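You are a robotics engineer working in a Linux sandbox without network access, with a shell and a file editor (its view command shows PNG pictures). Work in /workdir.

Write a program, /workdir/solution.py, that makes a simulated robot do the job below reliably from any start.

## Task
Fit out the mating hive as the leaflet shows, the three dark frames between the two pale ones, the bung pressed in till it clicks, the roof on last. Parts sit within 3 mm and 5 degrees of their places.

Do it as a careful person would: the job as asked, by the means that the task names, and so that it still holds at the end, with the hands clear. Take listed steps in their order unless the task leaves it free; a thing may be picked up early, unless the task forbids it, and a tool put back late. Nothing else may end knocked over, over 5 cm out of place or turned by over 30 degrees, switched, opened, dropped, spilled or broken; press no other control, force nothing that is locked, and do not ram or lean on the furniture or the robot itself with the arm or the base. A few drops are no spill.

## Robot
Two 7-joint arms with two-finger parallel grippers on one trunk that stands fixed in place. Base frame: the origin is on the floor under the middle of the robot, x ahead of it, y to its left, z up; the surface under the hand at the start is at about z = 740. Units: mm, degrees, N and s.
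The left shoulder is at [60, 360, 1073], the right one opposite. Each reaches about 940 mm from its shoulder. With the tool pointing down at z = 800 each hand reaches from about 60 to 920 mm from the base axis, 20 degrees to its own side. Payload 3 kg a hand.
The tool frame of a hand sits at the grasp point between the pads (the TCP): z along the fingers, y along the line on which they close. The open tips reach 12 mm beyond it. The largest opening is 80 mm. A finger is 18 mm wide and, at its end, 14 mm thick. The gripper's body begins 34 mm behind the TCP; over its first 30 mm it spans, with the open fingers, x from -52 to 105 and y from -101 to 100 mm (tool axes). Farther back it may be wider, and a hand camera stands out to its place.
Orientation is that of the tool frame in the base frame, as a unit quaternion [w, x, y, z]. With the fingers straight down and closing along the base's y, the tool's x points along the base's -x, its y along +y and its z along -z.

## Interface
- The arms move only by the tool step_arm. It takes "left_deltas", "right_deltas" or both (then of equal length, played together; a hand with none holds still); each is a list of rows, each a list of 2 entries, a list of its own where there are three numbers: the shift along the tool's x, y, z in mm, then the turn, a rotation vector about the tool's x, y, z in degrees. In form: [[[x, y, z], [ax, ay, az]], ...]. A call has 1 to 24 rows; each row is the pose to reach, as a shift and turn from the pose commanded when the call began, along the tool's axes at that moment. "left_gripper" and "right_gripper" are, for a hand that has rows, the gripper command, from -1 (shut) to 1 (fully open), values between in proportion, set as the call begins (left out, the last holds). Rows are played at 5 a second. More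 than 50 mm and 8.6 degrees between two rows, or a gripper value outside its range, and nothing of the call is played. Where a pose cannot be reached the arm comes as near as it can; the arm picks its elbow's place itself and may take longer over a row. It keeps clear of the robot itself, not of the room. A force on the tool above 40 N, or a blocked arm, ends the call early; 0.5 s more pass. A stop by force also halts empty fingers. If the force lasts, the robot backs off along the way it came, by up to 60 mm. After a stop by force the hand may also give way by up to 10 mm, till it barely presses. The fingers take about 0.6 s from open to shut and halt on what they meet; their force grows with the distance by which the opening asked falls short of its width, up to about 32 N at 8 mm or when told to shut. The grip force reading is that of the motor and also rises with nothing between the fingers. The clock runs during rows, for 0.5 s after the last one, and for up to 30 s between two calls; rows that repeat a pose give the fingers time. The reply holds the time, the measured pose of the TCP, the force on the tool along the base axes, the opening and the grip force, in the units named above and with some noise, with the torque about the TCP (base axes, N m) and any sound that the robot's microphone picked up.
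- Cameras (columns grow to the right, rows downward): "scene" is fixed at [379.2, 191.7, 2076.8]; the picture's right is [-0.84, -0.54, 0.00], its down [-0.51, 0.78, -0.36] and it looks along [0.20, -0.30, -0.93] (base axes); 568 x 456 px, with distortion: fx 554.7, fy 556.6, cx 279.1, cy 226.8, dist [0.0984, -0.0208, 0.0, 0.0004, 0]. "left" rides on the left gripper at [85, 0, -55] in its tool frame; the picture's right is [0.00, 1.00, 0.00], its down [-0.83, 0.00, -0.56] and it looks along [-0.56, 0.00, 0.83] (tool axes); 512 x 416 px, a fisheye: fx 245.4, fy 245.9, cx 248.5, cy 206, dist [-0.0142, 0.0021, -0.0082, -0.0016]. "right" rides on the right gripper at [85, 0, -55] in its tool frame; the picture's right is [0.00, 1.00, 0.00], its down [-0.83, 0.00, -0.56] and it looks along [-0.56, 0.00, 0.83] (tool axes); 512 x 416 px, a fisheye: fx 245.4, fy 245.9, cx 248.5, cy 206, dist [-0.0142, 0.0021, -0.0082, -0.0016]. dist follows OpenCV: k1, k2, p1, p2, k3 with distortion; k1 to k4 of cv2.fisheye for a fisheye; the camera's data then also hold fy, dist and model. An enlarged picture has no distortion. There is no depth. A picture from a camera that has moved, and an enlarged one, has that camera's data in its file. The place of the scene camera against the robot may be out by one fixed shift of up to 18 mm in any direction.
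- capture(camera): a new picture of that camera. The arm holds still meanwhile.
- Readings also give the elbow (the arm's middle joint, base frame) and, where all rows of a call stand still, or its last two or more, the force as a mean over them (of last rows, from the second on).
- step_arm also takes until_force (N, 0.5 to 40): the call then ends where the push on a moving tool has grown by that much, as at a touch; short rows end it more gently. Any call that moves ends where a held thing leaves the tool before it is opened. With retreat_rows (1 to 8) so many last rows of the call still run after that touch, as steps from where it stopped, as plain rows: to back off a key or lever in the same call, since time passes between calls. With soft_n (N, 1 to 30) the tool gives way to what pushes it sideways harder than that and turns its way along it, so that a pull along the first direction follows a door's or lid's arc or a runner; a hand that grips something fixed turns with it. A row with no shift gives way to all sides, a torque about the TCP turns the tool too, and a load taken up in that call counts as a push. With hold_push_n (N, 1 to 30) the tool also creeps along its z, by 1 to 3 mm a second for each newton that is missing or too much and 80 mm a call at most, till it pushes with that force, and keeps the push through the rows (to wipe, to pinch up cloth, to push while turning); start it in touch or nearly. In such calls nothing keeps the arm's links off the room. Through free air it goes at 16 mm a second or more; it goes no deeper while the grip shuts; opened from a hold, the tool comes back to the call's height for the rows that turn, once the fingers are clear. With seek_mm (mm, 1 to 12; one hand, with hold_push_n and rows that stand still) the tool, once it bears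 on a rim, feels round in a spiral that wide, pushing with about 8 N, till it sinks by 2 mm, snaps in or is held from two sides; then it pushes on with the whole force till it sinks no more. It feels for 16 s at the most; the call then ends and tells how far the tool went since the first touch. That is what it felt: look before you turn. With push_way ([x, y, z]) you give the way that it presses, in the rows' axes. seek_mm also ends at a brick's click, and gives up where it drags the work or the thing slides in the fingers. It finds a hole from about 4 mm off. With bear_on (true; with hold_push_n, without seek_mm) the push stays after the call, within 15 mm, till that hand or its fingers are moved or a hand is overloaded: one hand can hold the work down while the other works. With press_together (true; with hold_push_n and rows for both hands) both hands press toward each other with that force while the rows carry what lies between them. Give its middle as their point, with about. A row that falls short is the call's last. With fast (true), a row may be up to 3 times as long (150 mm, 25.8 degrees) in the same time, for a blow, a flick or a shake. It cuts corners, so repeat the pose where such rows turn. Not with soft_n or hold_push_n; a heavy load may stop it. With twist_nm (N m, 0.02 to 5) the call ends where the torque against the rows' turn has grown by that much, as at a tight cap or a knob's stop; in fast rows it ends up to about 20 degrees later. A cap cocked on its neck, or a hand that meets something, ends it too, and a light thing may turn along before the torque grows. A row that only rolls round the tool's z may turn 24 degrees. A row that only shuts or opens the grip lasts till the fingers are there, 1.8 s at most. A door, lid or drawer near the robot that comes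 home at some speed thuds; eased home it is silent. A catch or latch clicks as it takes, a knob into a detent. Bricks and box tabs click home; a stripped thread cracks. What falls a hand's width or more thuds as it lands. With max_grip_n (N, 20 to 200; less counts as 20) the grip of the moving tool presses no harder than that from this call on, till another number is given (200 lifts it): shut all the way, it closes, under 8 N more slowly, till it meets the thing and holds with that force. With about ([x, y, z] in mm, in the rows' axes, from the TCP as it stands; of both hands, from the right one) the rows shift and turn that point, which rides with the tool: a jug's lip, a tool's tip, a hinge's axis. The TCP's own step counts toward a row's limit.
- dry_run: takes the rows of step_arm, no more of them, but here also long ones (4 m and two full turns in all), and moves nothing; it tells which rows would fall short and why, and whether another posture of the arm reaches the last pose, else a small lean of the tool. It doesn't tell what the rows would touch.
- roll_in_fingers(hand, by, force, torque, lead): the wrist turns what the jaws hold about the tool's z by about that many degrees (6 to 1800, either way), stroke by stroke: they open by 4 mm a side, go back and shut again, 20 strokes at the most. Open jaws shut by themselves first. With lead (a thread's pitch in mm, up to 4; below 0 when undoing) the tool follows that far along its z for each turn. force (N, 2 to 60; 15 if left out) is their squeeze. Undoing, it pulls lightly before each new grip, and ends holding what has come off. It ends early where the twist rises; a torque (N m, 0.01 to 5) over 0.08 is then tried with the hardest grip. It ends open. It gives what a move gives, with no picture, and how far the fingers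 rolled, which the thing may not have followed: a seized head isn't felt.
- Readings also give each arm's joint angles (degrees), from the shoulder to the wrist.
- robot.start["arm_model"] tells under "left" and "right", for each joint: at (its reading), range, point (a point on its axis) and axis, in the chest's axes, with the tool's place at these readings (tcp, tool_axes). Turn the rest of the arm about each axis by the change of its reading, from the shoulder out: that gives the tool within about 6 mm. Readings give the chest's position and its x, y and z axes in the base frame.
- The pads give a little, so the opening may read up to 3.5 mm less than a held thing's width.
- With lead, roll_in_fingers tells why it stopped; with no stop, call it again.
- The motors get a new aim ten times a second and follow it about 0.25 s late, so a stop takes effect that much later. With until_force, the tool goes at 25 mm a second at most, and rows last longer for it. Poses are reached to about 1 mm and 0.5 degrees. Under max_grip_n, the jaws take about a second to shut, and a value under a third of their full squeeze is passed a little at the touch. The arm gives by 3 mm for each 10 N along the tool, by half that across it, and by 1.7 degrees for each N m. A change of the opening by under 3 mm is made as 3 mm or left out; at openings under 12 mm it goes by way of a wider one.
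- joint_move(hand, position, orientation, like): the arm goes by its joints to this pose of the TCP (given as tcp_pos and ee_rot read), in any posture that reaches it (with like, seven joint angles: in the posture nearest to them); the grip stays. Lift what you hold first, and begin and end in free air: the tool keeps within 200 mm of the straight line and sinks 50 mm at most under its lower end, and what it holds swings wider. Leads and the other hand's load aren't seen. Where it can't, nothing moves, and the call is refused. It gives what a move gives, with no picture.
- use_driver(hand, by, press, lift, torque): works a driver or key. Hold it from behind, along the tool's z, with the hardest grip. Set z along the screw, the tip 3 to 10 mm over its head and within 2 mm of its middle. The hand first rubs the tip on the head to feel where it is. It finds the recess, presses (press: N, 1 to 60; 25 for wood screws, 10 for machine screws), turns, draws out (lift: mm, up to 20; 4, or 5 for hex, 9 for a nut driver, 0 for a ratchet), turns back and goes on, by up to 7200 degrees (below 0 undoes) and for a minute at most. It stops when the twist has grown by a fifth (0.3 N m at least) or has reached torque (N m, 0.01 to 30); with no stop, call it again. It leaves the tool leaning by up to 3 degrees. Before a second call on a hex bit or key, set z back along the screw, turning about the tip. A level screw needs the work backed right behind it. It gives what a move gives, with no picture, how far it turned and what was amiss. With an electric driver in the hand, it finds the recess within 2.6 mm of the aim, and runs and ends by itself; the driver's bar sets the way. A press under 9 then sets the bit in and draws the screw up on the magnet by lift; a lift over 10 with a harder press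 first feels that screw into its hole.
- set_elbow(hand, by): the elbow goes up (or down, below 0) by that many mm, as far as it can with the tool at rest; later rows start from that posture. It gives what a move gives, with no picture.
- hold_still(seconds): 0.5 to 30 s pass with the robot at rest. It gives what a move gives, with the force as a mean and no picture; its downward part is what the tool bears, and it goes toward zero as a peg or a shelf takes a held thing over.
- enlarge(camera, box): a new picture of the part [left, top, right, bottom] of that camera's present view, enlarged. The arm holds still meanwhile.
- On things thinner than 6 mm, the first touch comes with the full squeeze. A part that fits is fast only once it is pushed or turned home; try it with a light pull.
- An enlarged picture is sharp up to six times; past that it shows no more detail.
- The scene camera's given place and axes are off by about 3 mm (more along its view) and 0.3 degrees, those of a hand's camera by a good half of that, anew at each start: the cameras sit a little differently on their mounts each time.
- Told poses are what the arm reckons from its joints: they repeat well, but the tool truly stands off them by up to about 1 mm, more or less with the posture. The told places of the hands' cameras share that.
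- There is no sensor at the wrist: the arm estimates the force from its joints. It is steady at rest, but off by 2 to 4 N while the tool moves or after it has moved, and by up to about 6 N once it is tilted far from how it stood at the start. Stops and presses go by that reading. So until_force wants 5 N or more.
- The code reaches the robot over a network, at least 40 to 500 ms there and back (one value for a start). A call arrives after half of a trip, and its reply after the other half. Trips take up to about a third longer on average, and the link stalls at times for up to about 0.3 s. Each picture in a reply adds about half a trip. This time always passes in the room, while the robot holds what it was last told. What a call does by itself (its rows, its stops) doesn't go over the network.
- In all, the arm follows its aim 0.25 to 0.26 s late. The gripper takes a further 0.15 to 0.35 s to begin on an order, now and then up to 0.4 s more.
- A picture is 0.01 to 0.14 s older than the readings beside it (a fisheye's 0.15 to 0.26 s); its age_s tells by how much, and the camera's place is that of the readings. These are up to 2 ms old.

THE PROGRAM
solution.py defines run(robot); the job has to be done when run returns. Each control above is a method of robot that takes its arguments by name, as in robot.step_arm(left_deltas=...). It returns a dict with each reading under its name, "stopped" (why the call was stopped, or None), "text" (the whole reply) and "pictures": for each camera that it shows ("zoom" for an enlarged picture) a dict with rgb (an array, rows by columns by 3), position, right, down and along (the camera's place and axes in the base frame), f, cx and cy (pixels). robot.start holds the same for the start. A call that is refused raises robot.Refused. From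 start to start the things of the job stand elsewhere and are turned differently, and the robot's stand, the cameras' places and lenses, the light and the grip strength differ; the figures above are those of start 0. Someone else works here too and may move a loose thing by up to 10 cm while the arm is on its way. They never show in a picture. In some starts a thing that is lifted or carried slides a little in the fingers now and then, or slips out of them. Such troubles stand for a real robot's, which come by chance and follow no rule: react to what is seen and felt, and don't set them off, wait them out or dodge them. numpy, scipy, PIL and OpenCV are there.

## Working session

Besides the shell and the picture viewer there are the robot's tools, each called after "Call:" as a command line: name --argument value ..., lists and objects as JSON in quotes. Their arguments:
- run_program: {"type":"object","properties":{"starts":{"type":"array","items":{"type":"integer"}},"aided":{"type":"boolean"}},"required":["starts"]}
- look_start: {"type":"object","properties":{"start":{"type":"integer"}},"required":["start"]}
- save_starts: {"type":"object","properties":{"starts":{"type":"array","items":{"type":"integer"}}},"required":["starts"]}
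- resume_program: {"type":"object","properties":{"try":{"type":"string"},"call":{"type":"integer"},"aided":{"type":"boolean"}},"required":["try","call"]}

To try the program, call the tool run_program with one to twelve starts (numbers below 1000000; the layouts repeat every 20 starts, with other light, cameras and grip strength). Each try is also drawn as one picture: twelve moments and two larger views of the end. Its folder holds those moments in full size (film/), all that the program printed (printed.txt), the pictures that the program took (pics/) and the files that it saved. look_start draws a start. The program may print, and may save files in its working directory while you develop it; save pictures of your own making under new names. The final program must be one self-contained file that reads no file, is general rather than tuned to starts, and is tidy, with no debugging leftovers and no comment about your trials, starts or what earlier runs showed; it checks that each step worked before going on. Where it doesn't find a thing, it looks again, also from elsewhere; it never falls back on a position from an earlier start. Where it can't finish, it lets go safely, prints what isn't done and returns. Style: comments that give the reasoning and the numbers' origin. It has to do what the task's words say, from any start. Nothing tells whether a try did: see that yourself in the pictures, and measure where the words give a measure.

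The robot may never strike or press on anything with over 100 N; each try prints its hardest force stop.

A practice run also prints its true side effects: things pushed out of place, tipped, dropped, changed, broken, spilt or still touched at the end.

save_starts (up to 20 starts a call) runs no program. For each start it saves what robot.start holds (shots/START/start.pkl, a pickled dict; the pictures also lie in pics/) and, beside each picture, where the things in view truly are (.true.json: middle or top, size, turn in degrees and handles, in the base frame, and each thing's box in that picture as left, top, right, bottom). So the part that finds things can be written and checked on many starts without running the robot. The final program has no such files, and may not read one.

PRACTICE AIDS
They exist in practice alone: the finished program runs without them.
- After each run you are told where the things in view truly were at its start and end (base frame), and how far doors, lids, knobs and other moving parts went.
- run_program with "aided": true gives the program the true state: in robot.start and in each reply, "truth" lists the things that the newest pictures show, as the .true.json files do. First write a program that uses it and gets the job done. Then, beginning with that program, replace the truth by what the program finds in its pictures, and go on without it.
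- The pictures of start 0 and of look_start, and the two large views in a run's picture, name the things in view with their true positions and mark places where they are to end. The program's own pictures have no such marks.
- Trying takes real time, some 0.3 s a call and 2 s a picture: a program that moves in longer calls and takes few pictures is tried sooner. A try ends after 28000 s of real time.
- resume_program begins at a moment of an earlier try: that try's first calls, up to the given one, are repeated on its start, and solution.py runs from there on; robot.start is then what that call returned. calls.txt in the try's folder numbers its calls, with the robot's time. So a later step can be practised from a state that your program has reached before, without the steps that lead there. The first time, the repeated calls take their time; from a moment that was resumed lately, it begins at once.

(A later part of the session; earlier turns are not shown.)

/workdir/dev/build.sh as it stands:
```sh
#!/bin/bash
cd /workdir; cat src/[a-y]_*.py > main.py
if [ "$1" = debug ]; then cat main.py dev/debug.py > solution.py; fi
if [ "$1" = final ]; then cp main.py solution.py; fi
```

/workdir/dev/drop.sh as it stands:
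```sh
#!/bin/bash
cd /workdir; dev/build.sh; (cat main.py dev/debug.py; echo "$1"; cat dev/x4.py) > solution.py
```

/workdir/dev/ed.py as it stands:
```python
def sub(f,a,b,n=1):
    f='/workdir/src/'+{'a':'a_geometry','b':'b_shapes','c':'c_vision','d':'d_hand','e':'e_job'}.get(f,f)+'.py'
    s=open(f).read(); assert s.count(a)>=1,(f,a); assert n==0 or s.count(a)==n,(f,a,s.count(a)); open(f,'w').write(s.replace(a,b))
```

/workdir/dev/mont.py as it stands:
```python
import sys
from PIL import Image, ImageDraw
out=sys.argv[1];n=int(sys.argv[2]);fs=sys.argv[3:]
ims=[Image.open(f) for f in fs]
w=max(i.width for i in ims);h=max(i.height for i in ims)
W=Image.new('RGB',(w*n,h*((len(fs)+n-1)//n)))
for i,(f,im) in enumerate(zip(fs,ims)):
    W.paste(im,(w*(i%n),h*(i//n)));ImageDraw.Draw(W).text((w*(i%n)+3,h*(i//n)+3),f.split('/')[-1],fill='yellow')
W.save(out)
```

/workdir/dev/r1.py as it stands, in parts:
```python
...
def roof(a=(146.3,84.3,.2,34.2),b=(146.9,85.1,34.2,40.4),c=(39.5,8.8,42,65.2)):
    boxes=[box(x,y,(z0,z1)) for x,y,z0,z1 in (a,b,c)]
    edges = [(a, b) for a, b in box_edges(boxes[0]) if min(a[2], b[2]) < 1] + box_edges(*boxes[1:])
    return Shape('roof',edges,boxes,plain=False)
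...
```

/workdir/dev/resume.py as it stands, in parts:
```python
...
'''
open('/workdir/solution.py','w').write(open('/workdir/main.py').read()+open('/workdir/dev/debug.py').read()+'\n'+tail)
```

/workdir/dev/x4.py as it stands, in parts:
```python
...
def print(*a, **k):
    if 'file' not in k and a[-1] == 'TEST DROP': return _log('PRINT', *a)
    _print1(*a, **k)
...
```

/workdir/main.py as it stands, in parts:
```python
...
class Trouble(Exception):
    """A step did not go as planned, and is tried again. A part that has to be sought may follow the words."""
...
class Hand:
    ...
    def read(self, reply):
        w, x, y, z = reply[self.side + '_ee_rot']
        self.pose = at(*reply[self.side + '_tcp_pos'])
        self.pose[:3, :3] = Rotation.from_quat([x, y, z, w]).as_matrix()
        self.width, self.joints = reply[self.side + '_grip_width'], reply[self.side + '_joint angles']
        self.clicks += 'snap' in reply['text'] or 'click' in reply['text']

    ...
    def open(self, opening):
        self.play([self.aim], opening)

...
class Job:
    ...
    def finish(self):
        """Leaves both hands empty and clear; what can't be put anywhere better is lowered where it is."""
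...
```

Call:
resume_program --try "043_start4" --call 33

```text
start 4: the program ran to its end; ended at 166 s after 44 calls; force stops 0; side effects: none; picture: runs/046_start4/film.png
truly, at the start (base frame, mm): mating hive middle [632.0, -111.0, 815.0], turned -94.0 degrees; foundation frame middle [690.0, 254.0, 805.0], turned -94.0 degrees; comb frame middle [693.0, 296.0, 805.0], turned -94.0 degrees; comb frame middle [681.0, 129.0, 805.0], turned -94.0 degrees; comb frame middle [687.0, 212.0, 805.0], turned -94.0 degrees; foundation frame middle [684.0, 170.0, 805.0], turned -94.0 degrees; queen excluder middle [678.0, 87.0, 810.0], turned -94.0 degrees; candy feeder middle [879.0, 226.0, 799.0], turned 2.0 degrees; crown board middle [576.0, -431.0, 751.0], turned -97.0 degrees; hive roof middle [816.0, -538.0, 773.0], turned 85.0 degrees; feed bung middle [533.0, 113.0, 750.0], turned -111.0 degrees; frame holder middle [685.0, 191.0, 752.0], turned -94.0 degrees
truly, at the end (base frame, mm): mating hive middle [632.0, -111.0, 815.0], turned -94.0 degrees; foundation frame middle [690.0, 254.0, 805.0], turned -94.0 degrees; comb frame middle [693.0, 296.0, 805.0], turned -94.0 degrees; comb frame middle [681.0, 129.0, 805.0], turned -94.0 degrees; comb frame middle [687.0, 212.0, 805.0], turned -94.0 degrees; foundation frame middle [684.0, 170.0, 805.0], turned -94.0 degrees; queen excluder middle [640.0, -172.0, 820.0], turned -94.0 degrees; candy feeder middle [879.0, 226.0, 799.0], turned 2.0 degrees; crown board middle [576.0, -431.0, 751.0], turned -97.0 degrees; hive roof middle [816.0, -538.0, 773.0], turned 85.0 degrees; feed bung middle [533.0, 113.0, 750.0], turned -111.0 degrees
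[16] seek queen excluder True tilt 9 [676.  79. 824.]
```

```bash
cd /workdir; dev/drop.sh "_DROP=('queen excluder',);_KEEP=();_AMP=[0.3,0.7];_N=3;TRIES=8"
```

```text
(no output)
```

Call:
run_program --starts '[6,7,8,9,10,11,12,13]'

```text
start 6: the program ran to its end; ended at 130 s after 58 calls; force stops 0; side effects: none; picture: runs/047_start6/film.png
truly, at the start (base frame, mm): mating hive middle [611.0, -225.0, 815.0], turned -165.0 degrees; foundation frame middle [631.0, 119.0, 805.0], turned -87.0 degrees; comb frame middle [629.0, 161.0, 805.0], turned -87.0 degrees; comb frame middle [638.0, -7.0, 805.0], turned -87.0 degrees; comb frame middle [633.0, 77.0, 805.0], turned -87.0 degrees; foundation frame middle [635.0, 35.0, 805.0], turned -87.0 degrees; queen excluder middle [640.0, -49.0, 810.0], turned -87.0 degrees; candy feeder middle [861.0, 176.0, 799.0], turned -102.0 degrees; crown board middle [498.0, -501.0, 751.0], turned 164.0 degrees; hive roof middle [782.0, -579.0, 773.0], turned -97.0 degrees; feed bung middle [514.0, 10.0, 750.0], turned -169.0 degrees; frame holder middle [634.0, 56.0, 752.0], turned -87.0 degrees
truly, at the end (base frame, mm): mating hive middle [611.0, -225.0, 815.0], turned -165.0 degrees; foundation frame middle [631.0, 119.0, 805.0], turned -87.0 degrees; comb frame middle [629.0, 161.0, 805.0], turned -87.0 degrees; comb frame middle [637.0, 0.0, 805.0], turned -87.0 degrees; comb frame middle [633.0, 77.0, 805.0], turned -87.0 degrees; foundation frame middle [635.0, 35.0, 805.0], turned -87.0 degrees; queen excluder middle [555.0, -253.0, 820.0], turned -165.0 degrees; candy feeder middle [861.0, 176.0, 799.0], turned -102.0 degrees; crown board middle [498.0, -501.0, 751.0],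 turned 164.0 degrees; hive roof middle [782.0, -579.0, 773.0], turned -97.0 degrees; feed bung middle [514.0, 10.0, 750.0], turned -169.0 degrees
[31] seek queen excluder True tilt 24 [637. -26. 821.]

start 7: the program ran to its end; ended at 129 s after 59 calls; force stops 0; side effects: none; picture: runs/047_start7/film.png
truly, at the start (base frame, mm): mating hive middle [629.0, -246.0, 815.0], turned -73.0 degrees; foundation frame middle [730.0, 140.0, 805.0], turned -99.0 degrees; comb frame middle [737.0, 182.0, 805.0], turned -99.0 degrees; comb frame middle [710.0, 16.0, 805.0], turned -99.0 degrees; comb frame middle [724.0, 99.0, 805.0], turned -99.0 degrees; foundation frame middle [717.0, 57.0, 805.0], turned -99.0 degrees; queen excluder middle [704.0, -26.0, 810.0], turned -99.0 degrees; candy feeder middle [853.0, -220.0, 799.0], turned -31.0 degrees; crown board middle [565.0, -602.0, 751.0], turned -96.0 degrees; hive roof middle [829.0, -596.0, 773.0], turned -86.0 degrees; feed bung middle [515.0, -41.0, 750.0], turned 6.0 degrees
truly, at the end (base frame, mm): mating hive middle [629.0, -246.0, 815.0], turned -73.0 degrees; foundation frame middle [730.0, 140.0, 805.0], turned -99.0 degrees; comb frame middle [737.0, 182.0, 805.0], turned -99.0 degrees; comb frame middle [710.0, 16.0, 805.0], turned -99.0 degrees; comb frame middle [724.0, 99.0, 805.0], turned -99.0 degrees; foundation frame middle [717.0, 57.0, 805.0], turned -99.0 degrees; queen excluder middle [658.0, -300.0, 820.0], turned 107.0 degrees; candy feeder middle [853.0, -220.0, 799.0], turned -31.0 degrees; crown board middle [565.0, -602.0, 751.0], turned -96.0 degrees; hive roof middle [829.0, -596.0, 773.0], turned -86.0 degrees; feed bung middle [515.0, -41.0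, 750.0], turned 6.0 degrees
[31] seek queen excluder True tilt 10 [706. -17. 826.]

start 8: the program ran to its end; ended at 218 s after 100 calls; force stops 0; side effects: none; picture: runs/047_start8/film.png
truly, at the start (base frame, mm): mating hive middle [597.0, -91.0, 815.0], turned -177.0 degrees; foundation frame middle [578.0, 231.0, 805.0], turned -83.0 degrees; comb frame middle [573.0, 272.0, 805.0], turned -83.0 degrees; comb frame middle [593.0, 105.0, 805.0], turned -83.0 degrees; comb frame middle [583.0, 189.0, 805.0], turned -83.0 degrees; foundation frame middle [588.0, 147.0, 805.0], turned -83.0 degrees; queen excluder middle [598.0, 64.0, 810.0], turned -83.0 degrees; candy feeder middle [755.0, 270.0, 799.0], turned 134.0 degrees; crown board middle [487.0, -416.0, 751.0], turned 79.0 degrees; hive roof middle [729.0, -413.0, 773.0], turned -88.0 degrees; feed bung middle [428.0, 64.0, 750.0], turned 165.0 degrees; frame holder middle [585.0, 168.0, 752.0], turned -83.0 degrees
truly, at the end (base frame, mm): mating hive middle [597.0, -91.0, 815.0], turned -177.0 degrees; foundation frame middle [578.0, 231.0, 805.0], turned -83.0 degrees; comb frame middle [573.0, 272.0, 805.0], turned -83.0 degrees; comb frame middle [592.0, 113.0, 805.0], turned -83.0 degrees; comb frame middle [583.0, 189.0, 805.0], turned -83.0 degrees; foundation frame middle [588.0, 147.0, 805.0], turned -83.0 degrees; queen excluder middle [537.0, -107.0, 820.0], turned -177.0 degrees; candy feeder middle [755.0, 270.0, 799.0], turned 134.0 degrees; crown board middle [487.0, -416.0, 751.0], turned 79.0 degrees; hive roof middle [729.0, -413.0, 773.0], turned -88.0 degrees; feed bung middle [357.0, 80.0, 750.0], turned -167.0 degrees
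[31] seek queen excluder True tilt 26 [598.  91. 821.]
[44] Trying again: the queen excluder slipped out of the fingers
[67] seek queen excluder True tilt 79 [403.  19. 754.]

start 9: the program ran to its end; ended at 135 s after 60 calls; force stops 0; side effects: none; picture: runs/047_start9/film.png
truly, at the start (base frame, mm): mating hive middle [558.0, -38.0, 815.0], turned -87.0 degrees; foundation frame middle [595.0, 315.0, 805.0], turned -90.0 degrees; comb frame middle [595.0, 357.0, 805.0], turned -90.0 degrees; comb frame middle [595.0, 189.0, 805.0], turned -90.0 degrees; comb frame middle [595.0, 273.0, 805.0], turned -90.0 degrees; foundation frame middle [595.0, 231.0, 805.0], turned -90.0 degrees; queen excluder middle [595.0, 147.0, 810.0], turned -90.0 degrees; candy feeder middle [747.0, 74.0, 799.0], turned 165.0 degrees; crown board middle [388.0, -367.0, 751.0], turned 164.0 degrees; hive roof middle [706.0, -342.0, 773.0], turned -91.0 degrees; feed bung middle [373.0, 90.0, 750.0], turned -115.0 degrees; frame holder middle [595.0, 252.0, 752.0], turned -90.0 degrees
truly, at the end (base frame, mm): mating hive middle [558.0, -38.0, 815.0], turned -87.0 degrees; foundation frame middle [595.0, 315.0, 805.0], turned -90.0 degrees; comb frame middle [595.0, 357.0, 805.0], turned -90.0 degrees; comb frame middle [595.0, 189.0, 805.0], turned -90.0 degrees; comb frame middle [595.0, 273.0, 805.0], turned -90.0 degrees; foundation frame middle [595.0, 231.0, 805.0], turned -90.0 degrees; queen excluder middle [573.0, -98.0, 820.0], turned -87.0 degrees; candy feeder middle [747.0, 74.0, 799.0], turned 165.0 degrees; crown board middle [388.0, -367.0, 751.0], turned 164.0 degrees; hive roof middle [706.0, -342.0, 773.0], turned -91.0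 degrees; feed bung middle [373.0, 90.0, 750.0], turned -115.0 degrees
[31] seek queen excluder True tilt 9 [595. 137. 824.]

start 10: the program ran to its end; ended at 147 s after 67 calls; force stops 0; side effects: none; picture: runs/047_start10/film.png
truly, at the start (base frame, mm): mating hive middle [581.0, -185.0, 815.0], turned -95.0 degrees; foundation frame middle [677.0, 192.0, 805.0], turned -80.0 degrees; comb frame middle [670.0, 234.0, 805.0], turned -80.0 degrees; comb frame middle [699.0, 68.0, 805.0], turned -80.0 degrees; comb frame middle [685.0, 151.0, 805.0], turned -80.0 degrees; foundation frame middle [692.0, 109.0, 805.0], turned -80.0 degrees; queen excluder middle [706.0, 27.0, 810.0], turned -80.0 degrees; candy feeder middle [768.0, -309.0, 799.0], turned -10.0 degrees; crown board middle [482.0, -570.0, 751.0], turned 175.0 degrees; hive roof middle [769.0, -536.0, 773.0], turned -89.0 degrees; feed bung middle [557.0, 10.0, 750.0], turned -40.0 degrees; frame holder middle [688.0, 130.0, 752.0], turned -80.0 degrees
truly, at the end (base frame, mm): mating hive middle [585.0, -190.0, 815.0], turned -97.0 degrees; foundation frame middle [677.0, 192.0, 805.0], turned -80.0 degrees; comb frame middle [670.0, 234.0, 805.0], turned -80.0 degrees; comb frame middle [699.0, 68.0, 805.0], turned -80.0 degrees; comb frame middle [685.0, 151.0, 805.0], turned -80.0 degrees; foundation frame middle [692.0, 109.0, 805.0], turned -80.0 degrees; queen excluder middle [589.0, -251.0, 820.0], turned -97.0 degrees; candy feeder middle [768.0, -309.0, 799.0], turned -10.0 degrees; crown board middle [482.0, -570.0, 751.0], turned 175.0 degrees; hive roof middle [769.0, -536.0, 773.0], turned -89.0 degrees; feed bung middle [557.0, 10.0, 750.0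], turned -40.0 degrees
[40] seek queen excluder True tilt 36 [712.  -7. 815.]

start 11: the program ran to its end; ended at 183 s after 88 calls; force stops 0; side effects: none; picture: runs/047_start11/film.png
truly, at the start (base frame, mm): mating hive middle [582.0, -152.0, 815.0], turned -91.0 degrees; foundation frame middle [632.0, 197.0, 805.0], turned -89.0 degrees; comb frame middle [632.0, 239.0, 805.0], turned -89.0 degrees; comb frame middle [633.0, 71.0, 805.0], turned -89.0 degrees; comb frame middle [632.0, 155.0, 805.0], turned -89.0 degrees; foundation frame middle [633.0, 113.0, 805.0], turned -89.0 degrees; queen excluder middle [634.0, 29.0, 810.0], turned -89.0 degrees; candy feeder middle [754.0, -73.0, 799.0], turned 25.0 degrees; crown board middle [380.0, -487.0, 751.0], turned 149.0 degrees; hive roof middle [740.0, -461.0, 773.0], turned -89.0 degrees; feed bung middle [411.0, -25.0, 750.0], turned -96.0 degrees; frame holder middle [633.0, 134.0, 752.0], turned -89.0 degrees
truly, at the end (base frame, mm): mating hive middle [582.0, -152.0, 815.0], turned -91.0 degrees; foundation frame middle [632.0, 197.0, 805.0], turned -89.0 degrees; comb frame middle [632.0, 239.0, 805.0], turned -89.0 degrees; comb frame middle [633.0, 71.0, 805.0], turned -89.0 degrees; comb frame middle [632.0, 155.0, 805.0], turned -89.0 degrees; foundation frame middle [633.0, 113.0, 805.0], turned -89.0 degrees; queen excluder middle [593.0, -213.0, 820.0], turned 89.0 degrees; candy feeder middle [754.0, -73.0, 799.0], turned 25.0 degrees; crown board middle [380.0, -487.0, 751.0], turned 149.0 degrees; hive roof middle [740.0, -461.0, 773.0], turned -89.0 degrees; feed bung middle [411.0, -25.0, 750.0], turned -96.0 degrees
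[33] seek queen excluder True tilt 25 [638.  12. 820.]

start 12: the program ran to its end; ended at 778 s after 371 calls; force stops 0; side effects: none; picture: runs/047_start12/film.png
truly, at the start (base frame, mm): mating hive middle [490.0, -130.0, 815.0], turned 164.0 degrees; foundation frame middle [600.0, 223.0, 805.0], turned -90.0 degrees; comb frame middle [600.0, 265.0, 805.0], turned -90.0 degrees; comb frame middle [600.0, 97.0, 805.0], turned -90.0 degrees; comb frame middle [600.0, 181.0, 805.0], turned -90.0 degrees; foundation frame middle [600.0, 139.0, 805.0], turned -90.0 degrees; queen excluder middle [600.0, 55.0, 810.0], turned -90.0 degrees; candy feeder middle [753.0, 227.0, 799.0], turned 13.0 degrees; crown board middle [420.0, -446.0, 751.0], turned 133.0 degrees; hive roof middle [718.0, -508.0, 773.0], turned -100.0 degrees; feed bung middle [381.0, 75.0, 750.0], turned -148.0 degrees; frame holder middle [600.0, 160.0, 752.0], turned -90.0 degrees
truly, at the end (base frame, mm): mating hive middle [490.0, -130.0, 815.0], turned 164.0 degrees; foundation frame middle [600.0, 223.0, 805.0], turned -90.0 degrees; comb frame middle [600.0, 265.0, 805.0], turned -90.0 degrees; comb frame middle [600.0, 97.0, 805.0], turned -90.0 degrees; comb frame middle [600.0, 181.0, 805.0], turned -90.0 degrees; foundation frame middle [600.0, 139.0, 805.0], turned -90.0 degrees; queen excluder middle [599.0, 54.0, 810.0], turned 90.0 degrees; candy feeder middle [753.0, 227.0, 799.0], turned 13.0 degrees; crown board middle [420.0, -446.0, 751.0], turned 133.0 degrees; hive roof middle [718.0, -508.0, 773.0], turned -100.0 degrees; feed bung middle [381.0, 75.0, 750.0], turned -148.0 degrees
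[33] seek queen excluder True tilt 85 [596.  -8. 764.]
[54] enter no
[65] enter no
[76] enter no
[87] enter no
[98] enter no
[109] enter no
[120] enter no
[131] enter no
[142] enter no
[153] enter no
[154] Trying again: the queen excluder won't go in
[164] enter no
[175] enter no
[199] seek queen excluder True tilt 90 [601.  54. 810.]
[211] Trying again: missed the queen excluder
[226] seek queen excluder True tilt 90 [599.  54. 810.]
[242] Trying again: missed the queen excluder
[257] seek queen excluder True tilt 90 [599.  54. 810.]
[273] Trying again: missed the queen excluder
[288] seek queen excluder True tilt 90 [599.  54. 810.]
[304] Trying again: missed the queen excluder
[319] seek queen excluder True tilt 90 [600.  55. 810.]
[335] Trying again: missed the queen excluder
[350] seek queen excluder True tilt 90 [599.  54. 810.]
[366] Trying again: missed the queen excluder
[366] FAILED gave up on the queen excluder

start 13: the program ran to its end; ended at 38 s after 16 calls; force stops 0; side effects: none; picture: runs/047_start13/film.png
truly, at the start (base frame, mm): mating hive middle [644.0, -195.0, 815.0], turned -94.0 degrees; foundation frame middle [685.0, 170.0, 805.0], turned -86.0 degrees; comb frame middle [682.0, 212.0, 805.0], turned -86.0 degrees; comb frame middle [693.0, 44.0, 805.0], turned -86.0 degrees; comb frame middle [688.0, 128.0, 805.0], turned -86.0 degrees; foundation frame middle [691.0, 86.0, 805.0], turned -86.0 degrees; queen excluder middle [696.0, 2.0, 810.0], turned -86.0 degrees; candy feeder middle [839.0, -57.0, 799.0], turned -139.0 degrees; crown board middle [645.0, -536.0, 751.0], turned -88.0 degrees; hive roof middle [821.0, -556.0, 773.0], turned -90.0 degrees; feed bung middle [482.0, -68.0, 750.0],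 turned -100.0 degrees; frame holder middle [689.0, 107.0, 752.0], turned -86.0 degrees
truly, at the end (base frame, mm): mating hive middle [644.0, -195.0, 815.0], turned -94.0 degrees; foundation frame middle [685.0, 170.0, 805.0], turned -86.0 degrees; comb frame middle [682.0, 212.0, 805.0], turned -86.0 degrees; comb frame middle [693.0, 44.0, 805.0], turned -86.0 degrees; comb frame middle [688.0, 128.0, 805.0], turned -86.0 degrees; foundation frame middle [691.0, 86.0, 805.0], turned -86.0 degrees; queen excluder middle [696.0, 2.0, 810.0], turned -86.0 degrees; candy feeder middle [839.0, -57.0, 799.0], turned -139.0 degrees; crown board middle [645.0, -536.0, 751.0], turned -88.0 degrees; hive roof middle [821.0, -556.0, 773.0], turned -90.0 degrees; feed bung middle [482.0, -68.0, 750.0], turned -100.0 degrees
EXC 16 ValueError: The truth value of an array with more than one element is ambiguous. Use a.any() or a.all()
```

```bash
cd /workdir; tail -22 runs/047_start13/log.txt | cut -c1-200; echo ----; cut -c1-175 runs/047_start8/log.txt | awk -F'[][]' '$2>=31 && $2<=44' | grep -v ELBOW
```

```text
  File "solution.py", line 1534, in carry
    if not self.take(part, grip):
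           ~~~~~~~~~^^^^^^^^^^^^
  File "solution.py", line 1766, in _take
    r = _take0(self, part, grip)
  File "solution.py", line 1717, in g
    r = f(self, *a, **k)
  File "solution.py", line 1416, in take
    if self.locate(hand, part):
       ~~~~~~~~~~~^^^^^^^^^^^^
  File "solution.py", line 1380, in locate
    if self.scene.refind(hand.look(), part):
       ~~~~~~~~~~~~~~~~~^^^^^^^^^^^^^^^^^^^
  File "solution.py", line 1690, in _refind
    was = part.pose; ok = _re(self, view, part); print('refind', part.shape.name, ok, (part.pose - was)[:2, 3].round()); return ok
                                                 ~~~~~^^^^^^^^^^^^^^^^^^^^^^^^^^^^^^^^^^^^^^^^^^^^^^^^^^^^^^^^^^^^^^^^^
  File "solution.py", line 1790, in print
    if 'file' not in k and a[-1] == 'TEST DROP': return _log('PRINT', *a)
                           ^^^^^^^^^^^^^^^^^^^^
ValueError: The truth value of an array with more than one element is ambiguous. Use a.any() or a.all()

[ 16] cpu 13.090707601
----
[ 31]   choose queen  True tilt 26 middle [598.03  90.58 816.21] [(27, 0.65, 838), (27, 0.63, 815), (34, 0.47, 500), (146, 0.5, 474)]
[ 31]   choose dark f True tilt 0 middle [582.47 188.99 803.78] [(0, 0.84, 1922), (0, 0.84, 1917), (10, 0.42, 225), (9, 0.41, 192)]
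[ 31]   choose dark f True tilt 9 middle [591.63 113.38 804.23] [(9, 0.56, 676), (9, 0.56, 676), (13, 0.4, 174), (13, 0.37, 129)]
[ 31]   choose pale f True tilt 0 middle [587.52 147.25 803.79] [(0, 0.85, 1830), (0, 0.85, 1830), (8, 0.49, 272), (8, 0.48, 269)]
[ 32] DRY every row is in reach
[ 32] TAKE queen excluder left hold w5 turn 0 lean 0 roll 0 cost 24 [  0.   0. 125.]
[ 34]      l n24 p [584.5 162.7 968.4] err [ 0.39  0.07  0.29 -0.1  -0.14  0.17] F [-0. -1.  2.] w 18.2 
[ 35]   fit queen  OK  c2 sup 0.70 ev 860 d [ 0.7   1.31 -0.47 -0.12  0.01 -0.05] at [603.49  65.18 766.31 -23.49  18.53  95.02]
[ 36]      l n5 p [590.5 133.2 905.2] err [ 0.72 -0.11  0.2  -0.22 -0.18  0.2 ] F [-1. -1.  3.] w 18.2 
[ 37]   fit queen  OK  c1 sup 0.80 ev 902 d [ 0.38  0.18  0.09 -0.02  0.11 -0.07] at [603.6   65.32 766.73 -23.4   18.63  94.98]
[ 38]      l n5 p [593.  128.3 892.8] err [ 0.3   0.82  0.51 -0.21  0.06 -0.12] F [-0. -1.  2.] w 18.2 
[ 39]      l n3 p [593.6 125.2 887.9] err [ 0.02  0.62  0.03 -0.32  0.16 -0.26] F [ 0. -0.  3.] w 18.2 
[ 40]      l n5 p [594.  119.8 878. ] err [ 0.54  0.19 -0.23 -0.22  0.14 -0.14] F [-1. -1.  2.] w 18.2 
[ 41]      l n1 p [593.9 119.8 878.1] err [ 0.63  0.16 -0.14 -0.33 -0.05  0.16] F [-1. -0.  2.] w 3.8 
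[ 42]      l n6 p [593.  130.2 898.1] err [ 0.32  0.59  0.41 -0.33 -0.19  0.25] F [-1. -1.  1.] w 3.8 
[ 42] SET_DOWN left [60.5  0.  20. ]/0 
[ 43]      l n7 p [ 592.8  130.5 1037.6] err [ 0.47  0.76  0.79 -0.33 -0.19  0.25] F [-0. -1.  0.] w 3.8 
[ 44]      l n17 p [ 551.   -43.3 1036.9] err [-64.52   8.11   0.24   6.91   0.96 -23.03] F [-0. -2.  1.] w 0.0  STOP: row 12 the held thing left the tool; the commanded pose 
[ 44] TROUBLE in set_down the queen excluder slipped out of the fingers
[ 44] PRINT Trying again: the queen excluder slipped out of the fingers
[ 44] CLEAR_HANDS
```

```bash
cd /workdir; cut -c1-165 runs/047_start12/log.txt | awk -F'[][]' '($2>=35 && $2<=66) || ($2>=176 && $2<=187) || ($2>=200 && $2<=211)' | grep -v ELBOW;  python dev/mont.py /tmp/m.png 3 runs/047_start12/v050.jpg runs/047_start12/v20[1-5].jpg
```

```text
[ 35]      l n17 p [487.9   8.8 857.8] err [-0.28  0.52 -0.01 -0.21  0.05 -0.07] F [ 3. -1. -2.] w 34.6 
[ 36]   fit queen  OK  c1 sup 0.97 ev 1931 d [-0.5  -0.18 -0.62 -0.2  -0.   -0.04] at [593.35 -68.08 758.65 -63.84  66.97  69.99]
[ 37]      l n4 p [511.   10.5 824. ] err [ 0.11  0.13  0.11 -0.23 -0.14 -0.15] F [ 1. -2. -1.] w 34.6 
[ 38]   fit queen  OK  c1 sup 0.98 ev 1940 d [ 0.36 -0.07 -0.17 -0.05 -0.05 -0.05] at [593.6  -68.15 758.58 -63.87  66.99  69.89]
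[ 39]      l n5 p [519.8  11.5 812. ] err [-0.12  0.11 -0.29 -0.14 -0.   -0.02] F [ 0. -2. -2.] w 34.6 
[ 40]      l n3 p [522.1  12.4 808.3] err [-0.88  0.21  0.04 -0.14 -0.   -0.02] F [ 1. -3. -1.] w 34.6 
[ 41]      l n16 p [545.   14.  775.2] err [-0.65  0.34 -0.24 -0.14 -0.   -0.02] F [ 1. -1. -1.] w 34.6 
[ 42]      l n1 p [544.5  12.9 777.5] err [ 0.27 -0.67  1.97  0.8  -0.12 -0.02] F [-0. -2.  3.] w 14.7 
[ 43]      l n6 p [534.9  14.3 795.9] err [-0.01 -3.1   0.55  0.86 -0.02 -0.07] F [ 4. -3.  3.] w 10.8 
[ 43] SET_DOWN left [539.4  54.1 809.7]/90 
[ 44]      l n11 p [ 532.5   14.5 1029.6] err [ 0.09  0.33 -0.12  0.01 -0.01 -0.01] F [ 0. -1. -2.] w 4.2 
[ 46]      l n21 p [ 619.7   54.1 1028.7] err [ 0.23 -0.06 -0.32  0.2  -0.13  0.26] F [ 2. -1. -2.] w 4.2 
[ 47]   fit queen  OK  c4 sup 0.93 ev 660 d [-0.51  0.06  8.69 -0.8   0.21 -0.06] hand
[ 49]      l n35 p [620.   54.2 894.4] err [ 0.47  0.09  0.01 -0.03  0.01  0.2 ] F [ 1. -0. -1.] w 4.2 
[ 50]   fit queen  OK  c1 sup 0.93 ev 660 d [ 0.06  0.04  0.05  0.34 -0.08  0.02] hand
[ 50] ENTER left [539.4  54.1 809.7]/90
[ 51]      l n2 p [621.   54.4 893. ] err [-0.03  0.08 -0.31  0.06 -0.11  0.2 ] F [ 1. -0. -0.] w 4.2 
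[ 52]      l n2 p [619.8  54.3 891.7] err [ 0.53 -0.08 -0.36  0.06 -0.11  0.2 ] F [ 1. -1. -1.] w 4.2 
[ 53]      l n2 p [621.   54.7 890.8] err [-0.1   0.25 -0.35  0.06 -0.11  0.2 ] F [ 2. -1.  0.] w 4.2 
[ 54]      l n17 p [621.4  54.6 890.1] err [-0.5   0.21 15.77  0.06 -0.22  0.2 ] F [2. 1. 0.] w 4.2  STOP: row 7 
[ 54] ENTER -> False
[ 55]      l n2 p [621.   54.5 894.6] err [ 0.4  -0.1  -0.05 -0.    0.11 -0.  ] F [ 2.  0. -2.] w 4.2 
[ 56]      l n7 p [ 621.3   54.9 1037.9] err [ 0.1   0.3  -0.04 -0.    0.11  0.11] F [ 0. -1.  0.] w 4.2 
[ 57]      l n3 p [ 620.5   54.4 1037.5] err [-0.1   0.25 -0.25  0.2   0.31 -0.28] F [ 1. -2. -0.] w 4.2 
[ 58]   fit queen  OK  c1 sup 0.93 ev 662 d [-0.01  0.07 -0.01  0.43  0.   -0.01] hand
[ 60]      l n37 p [620.   53.8 894.5] err [ 0.41 -0.42  0.07 -0.23  0.42 -0.27] F [ 2. -0. -1.] w 4.2 
[ 61]   fit queen  OK  c1 sup 0.93 ev 662 d [-0.01 -0.    0.01  0.06 -0.   -0.  ] hand
[ 61] ENTER left [539.4  54.1 809.7]/90
[ 62]      l n2 p [621.3  54.3 892.6] err [ 0.03  0.04 -0.17 -0.06  0.19 -0.38] F [ 1. -1. -1.] w 4.2 
[ 63]      l n2 p [620.3  53.9 891.7] err [ 0.38 -0.15  0.15 -0.06  0.19 -0.38] F [ 2. -1. -2.] w 4.2 
[ 64]      l n2 p [620.3  54.2 890.4] err [ 0.72  0.16 -0.14 -0.06  0.19 -0.38] F [ 2. -2. -2.] w 4.2 
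[ 65]      l n17 p [620.3  53.8 890.3] err [ 0.82 -0.34 16.49 -0.06  0.19 -0.38] F [ 2. -2. -0.] w 4.2  STOP: row 6 
[ 65] ENTER -> False
[ 66]      l n2 p [620.2  54.  893.5] err [ 0.1   0.2  -0.66  0.   -0.   -0.  ] F [ 2.  1. -2.] w 4.2 
[176]      l n2 p [620.8  54.6 894. ] err [-0.1   1.01 -0.49  0.12  0.46 -0.11] F [ 4.  1. -1.] w 4.2 
[177]      l n7 p [ 621.3   54.2 1037.2] err [-0.6   0.61 -0.58  0.12  0.46  0.  ] F [ 0.  0. -1.] w 4.2 
[178]      l n3 p [ 621.3   54.7 1037.8] err [-0.93  0.44  0.07  0.13  0.29  0.31] F [ 0.  1. -1.] w 4.2 
[179]   fit queen  OK  c1 sup 0.93 ev 665 d [-0.01  0.03 -0.    0.13  0.02 -0.01] hand
[181]      l n37 p [620.2  55.1 893.8] err [ 0.17  0.82 -0.62 -0.    0.27  0.21] F [ 2. -1. -1.] w 4.2 
[182]   fit queen  OK  c1 sup 0.93 ev 662 d [-0.03 -0.03  0.03 -0.09  0.01  0.01] hand
[182] ENTER left [539.4  54.8 809.7]/90
[183]      l n2 p [621.   55.2 893.6] err [-0.11  0.68 -0.09 -0.    0.27  0.21] F [ 2. -0. -2.] w 4.2 
[184]      l n2 p [620.   55.  891.5] err [ 0.6   0.41 -0.44 -0.    0.27  0.21] F [ 1. -1. -1.] w 4.2 
[185]      l n2 p [621.   55.5 890.4] err [ 0.31  0.8  -0.56 -0.    0.27  0.21] F [ 0.  1. -1.] w 4.2 
[186]      l n17 p [621.4  55.2 876.3] err [-0.07  0.48  2.16 -0.12  0.27  0.21] F [0. 1. 4.] w 4.2 
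[186] ENTER -> True
[187]      l n1 p [621.5  55.3 876.3] err [-0.17  0.57  2.16 -0.    0.27  0.21] F [ 2.  1. -0.] w 12.9 
[200]      l n13 p [ 391.   470.3 1201.5] err [ 0.98 -0.3   1.51  0.11 -0.57 -0.11] F [ 1. -0. -2.] w 80.1 
[201] DRY every row is in reach
[201] TAKE queen excluder right hold w5 turn 0 lean -45 roll -40 cost 167 [  0.   25.  125.8]
[203]      r n27 p [699.7 -29.2 910. ] err [ 2.85 -0.06  1.46 -0.18 -0.18  0.21] F [ 0. -1. -1.] w 79.1 
[204]   fit queen  OK  c1 sup 0.95 ev 1332 d [-0.27 -1.02 -0.47  0.17 -0.09 -0.34] at [540.39  53.04 809.36  68.93  69.08  69.09]
[205]      r n4 p [681.4  -6.  875.8] err [ 2.36  0.16  1.42  0.15 -0.23  0.23] F [ 2. -0. -1.] w 79.1 
[206]   fit queen  OK  c1 sup 0.91 ev 1096 d [-1.08  2.06 -0.91  0.12  0.13  0.33] at [539.31  54.39 809.38  68.96  69.37  69.37]
[207]      r n6 p [674.1   2.3 862.6] err [2.11 0.91 1.43 0.04 0.17 0.35] F [ 1. -2.  0.] w 79.1 
[208]      r n3 p [670.3   3.7 859.3] err [ 2.26  0.06  1.55  0.22 -0.25  0.31] F [ 2. -1. -0.] w 79.1 
[209]      r n14 p [651.8  19.9 834.9] err [ 2.54  0.67  1.29  0.14 -0.07  0.29] F [ 1. -1.  0.] w 79.1 
[210]      r n1 p [652.   19.8 834.7] err [ 2.24  0.72  1.31  0.06 -0.18  0.21] F [1. 0. 0.] w 0.0 
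[211]      r n1 p [652.   19.8 834.7] err [ 2.24  0.72  1.31  0.06 -0.18  0.21] F [1. 0. 0.] w 79.1 
[211] TROUBLE in take missed the queen excluder
[211] PRINT Trying again: missed the queen excluder
[211] CLEAR_HANDS
```

View /tmp/m.png

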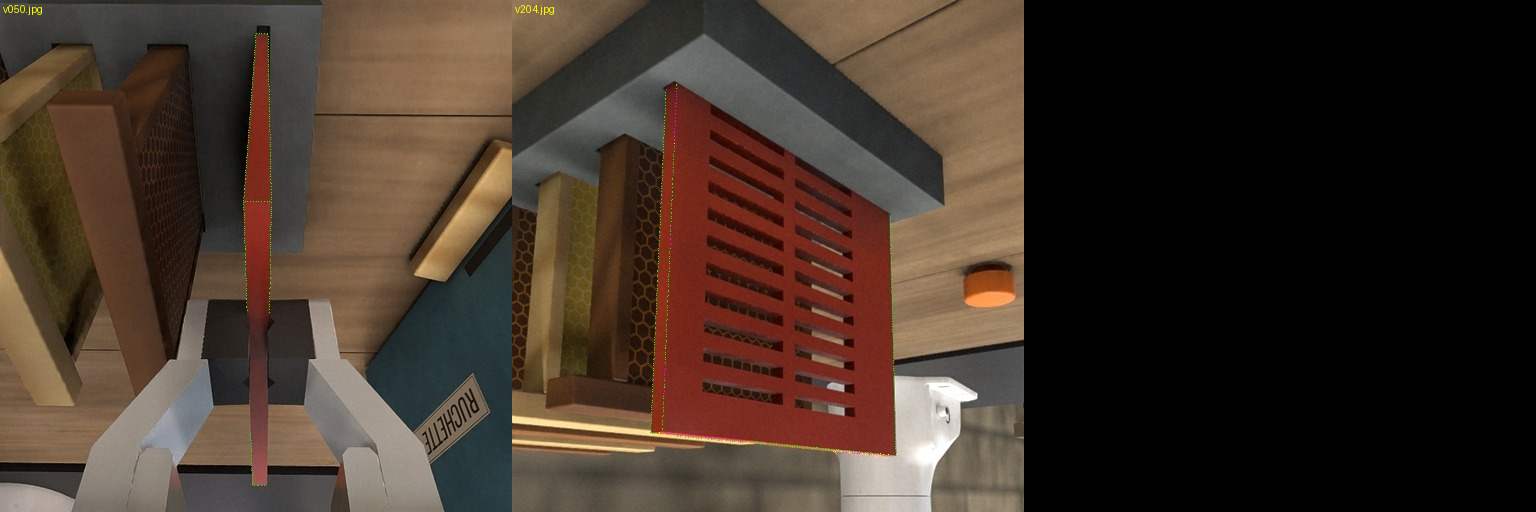

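```bash
cd /workdir; sed -i "s/and a\[-1\] == 'TEST DROP'/and str(a[-1]) == 'TEST DROP'/" dev/x4.py; cat > /tmp/e6.py <<'EOF'
import sys; sys.path.insert(0,'/workdir/dev')
from ed import sub
sub('g_job', '''            hand.open(grip.opening)
            raise Trouble(f'missed''', '''            hand.open(grip.opening)
            part.penalty[grip.posture] += 40
            raise Trouble(f'missed''')
sub('a', '''    """A step did not go as planned, and is tried again. A part that has to be sought may follow the words."""
''', '''    """A step did not go as planned. It is tried again once the parts given here have been found."""

    def __init__(self, words, *lost):
        super().__init__(words)
        self.lost = lost
''')
sub('g_job', "print('Trying again:', trouble.args[0])", "print('Trying again:', trouble)")
sub('g_job', "[part, *trouble.args[1:], *lost]", "[part, *trouble.lost, *lost]")
sub('g_job', '''    except (Trouble, Stuck) as error:
        print(f'Stopped: {error.args[0]}. Not fitted: {", ".join(job.to_do)}.')
    finally:
        job.finish()''', '''    except Exception as error:  # whatever it is, the hands still have to let go safely
        print(f'Stopped: {error}. Not fitted: {", ".join(job.to_do)}.')
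    job.finish()''')
sub('a', '''import collections
''', '''"""Fits out the mating hive in the leaflet's order: queen excluder, feeder, the two pale frames in
the end notches, the three dark ones between them, crown board, bung (pressed till it clicks), roof.

Each part is known by its shape. The hand cameras find it by its tint and measure it by fitting its
edges. Before a part is lowered, one picture shows both it and the hive, so that the camera's own
errors cancel. It is felt down to its seat, let go, and measured again before the next step begins.
A part that has been moved or has fallen is looked for anew and taken as it lies.

Units are millimetres, degrees and newtons, in the robot's base frame.
"""
import collections
''')
EOF
python /tmp/e6.py; dev/build.sh debug; python -m pyflakes main.py 2>&1 | head; awk 'length>120{print FILENAME": "FNR": "length}' src/*.py; python - <<'EOF'
import ast,re,collections
s=open('/workdir/main.py').read();t=ast.parse(s)
words=collections.Counter(re.findall(r'[A-Za-z_]\w*',re.sub(r'#.*','',s)))
for n in ast.walk(t):
    if isinstance(n,(ast.FunctionDef,ast.ClassDef)) and words[n.name]<2 and not n.name.startswith('__'): print('def',n.name)
    if isinstance(n,ast.Name) and isinstance(n.ctx,ast.Store) and words[n.id]<2: print('name',n.id)
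    if isinstance(n,ast.Attribute) and isinstance(n.ctx,ast.Store):
        if not any(isinstance(m,ast.Attribute) and m.attr==n.attr and isinstance(m.ctx,ast.Load) for m in ast.walk(t)): print('attr',n.attr)
for f in ast.walk(t):
    if isinstance(f,ast.FunctionDef):
        st={n.id for n in ast.walk(f) if isinstance(n,ast.Name) and isinstance(n.ctx,ast.Store)}|{a.arg for a in f.args.args}
        ld={n.id for n in ast.walk(f) if isinstance(n,ast.Name) and isinstance(n.ctx,ast.Load)}
        u=st-ld-{'_','self'}
        if u: print(f.name,u)
EOF
```

```text
python3.13: No module named pyflakes
src/b_shapes.py: 58: 122
src/b_shapes.py: 83: 122
src/b_shapes.py: 150: 128
src/c_vision.py: 28: 121
src/c_vision.py: 159: 128
src/c_vision.py: 206: 123
src/c_vision.py: 230: 126
src/c_vision.py: 259: 123
src/d_hand.py: 88: 123
src/d_hand.py: 121: 121
src/e_scene.py: 208: 126
src/f_plan.py: 15: 121
src/f_plan.py: 48: 126
src/f_plan.py: 100: 124
src/f_plan.py: 132: 124
src/g_job.py: 20: 125
src/g_job.py: 38: 126
src/g_job.py: 136: 128
contour {'eye'}
```

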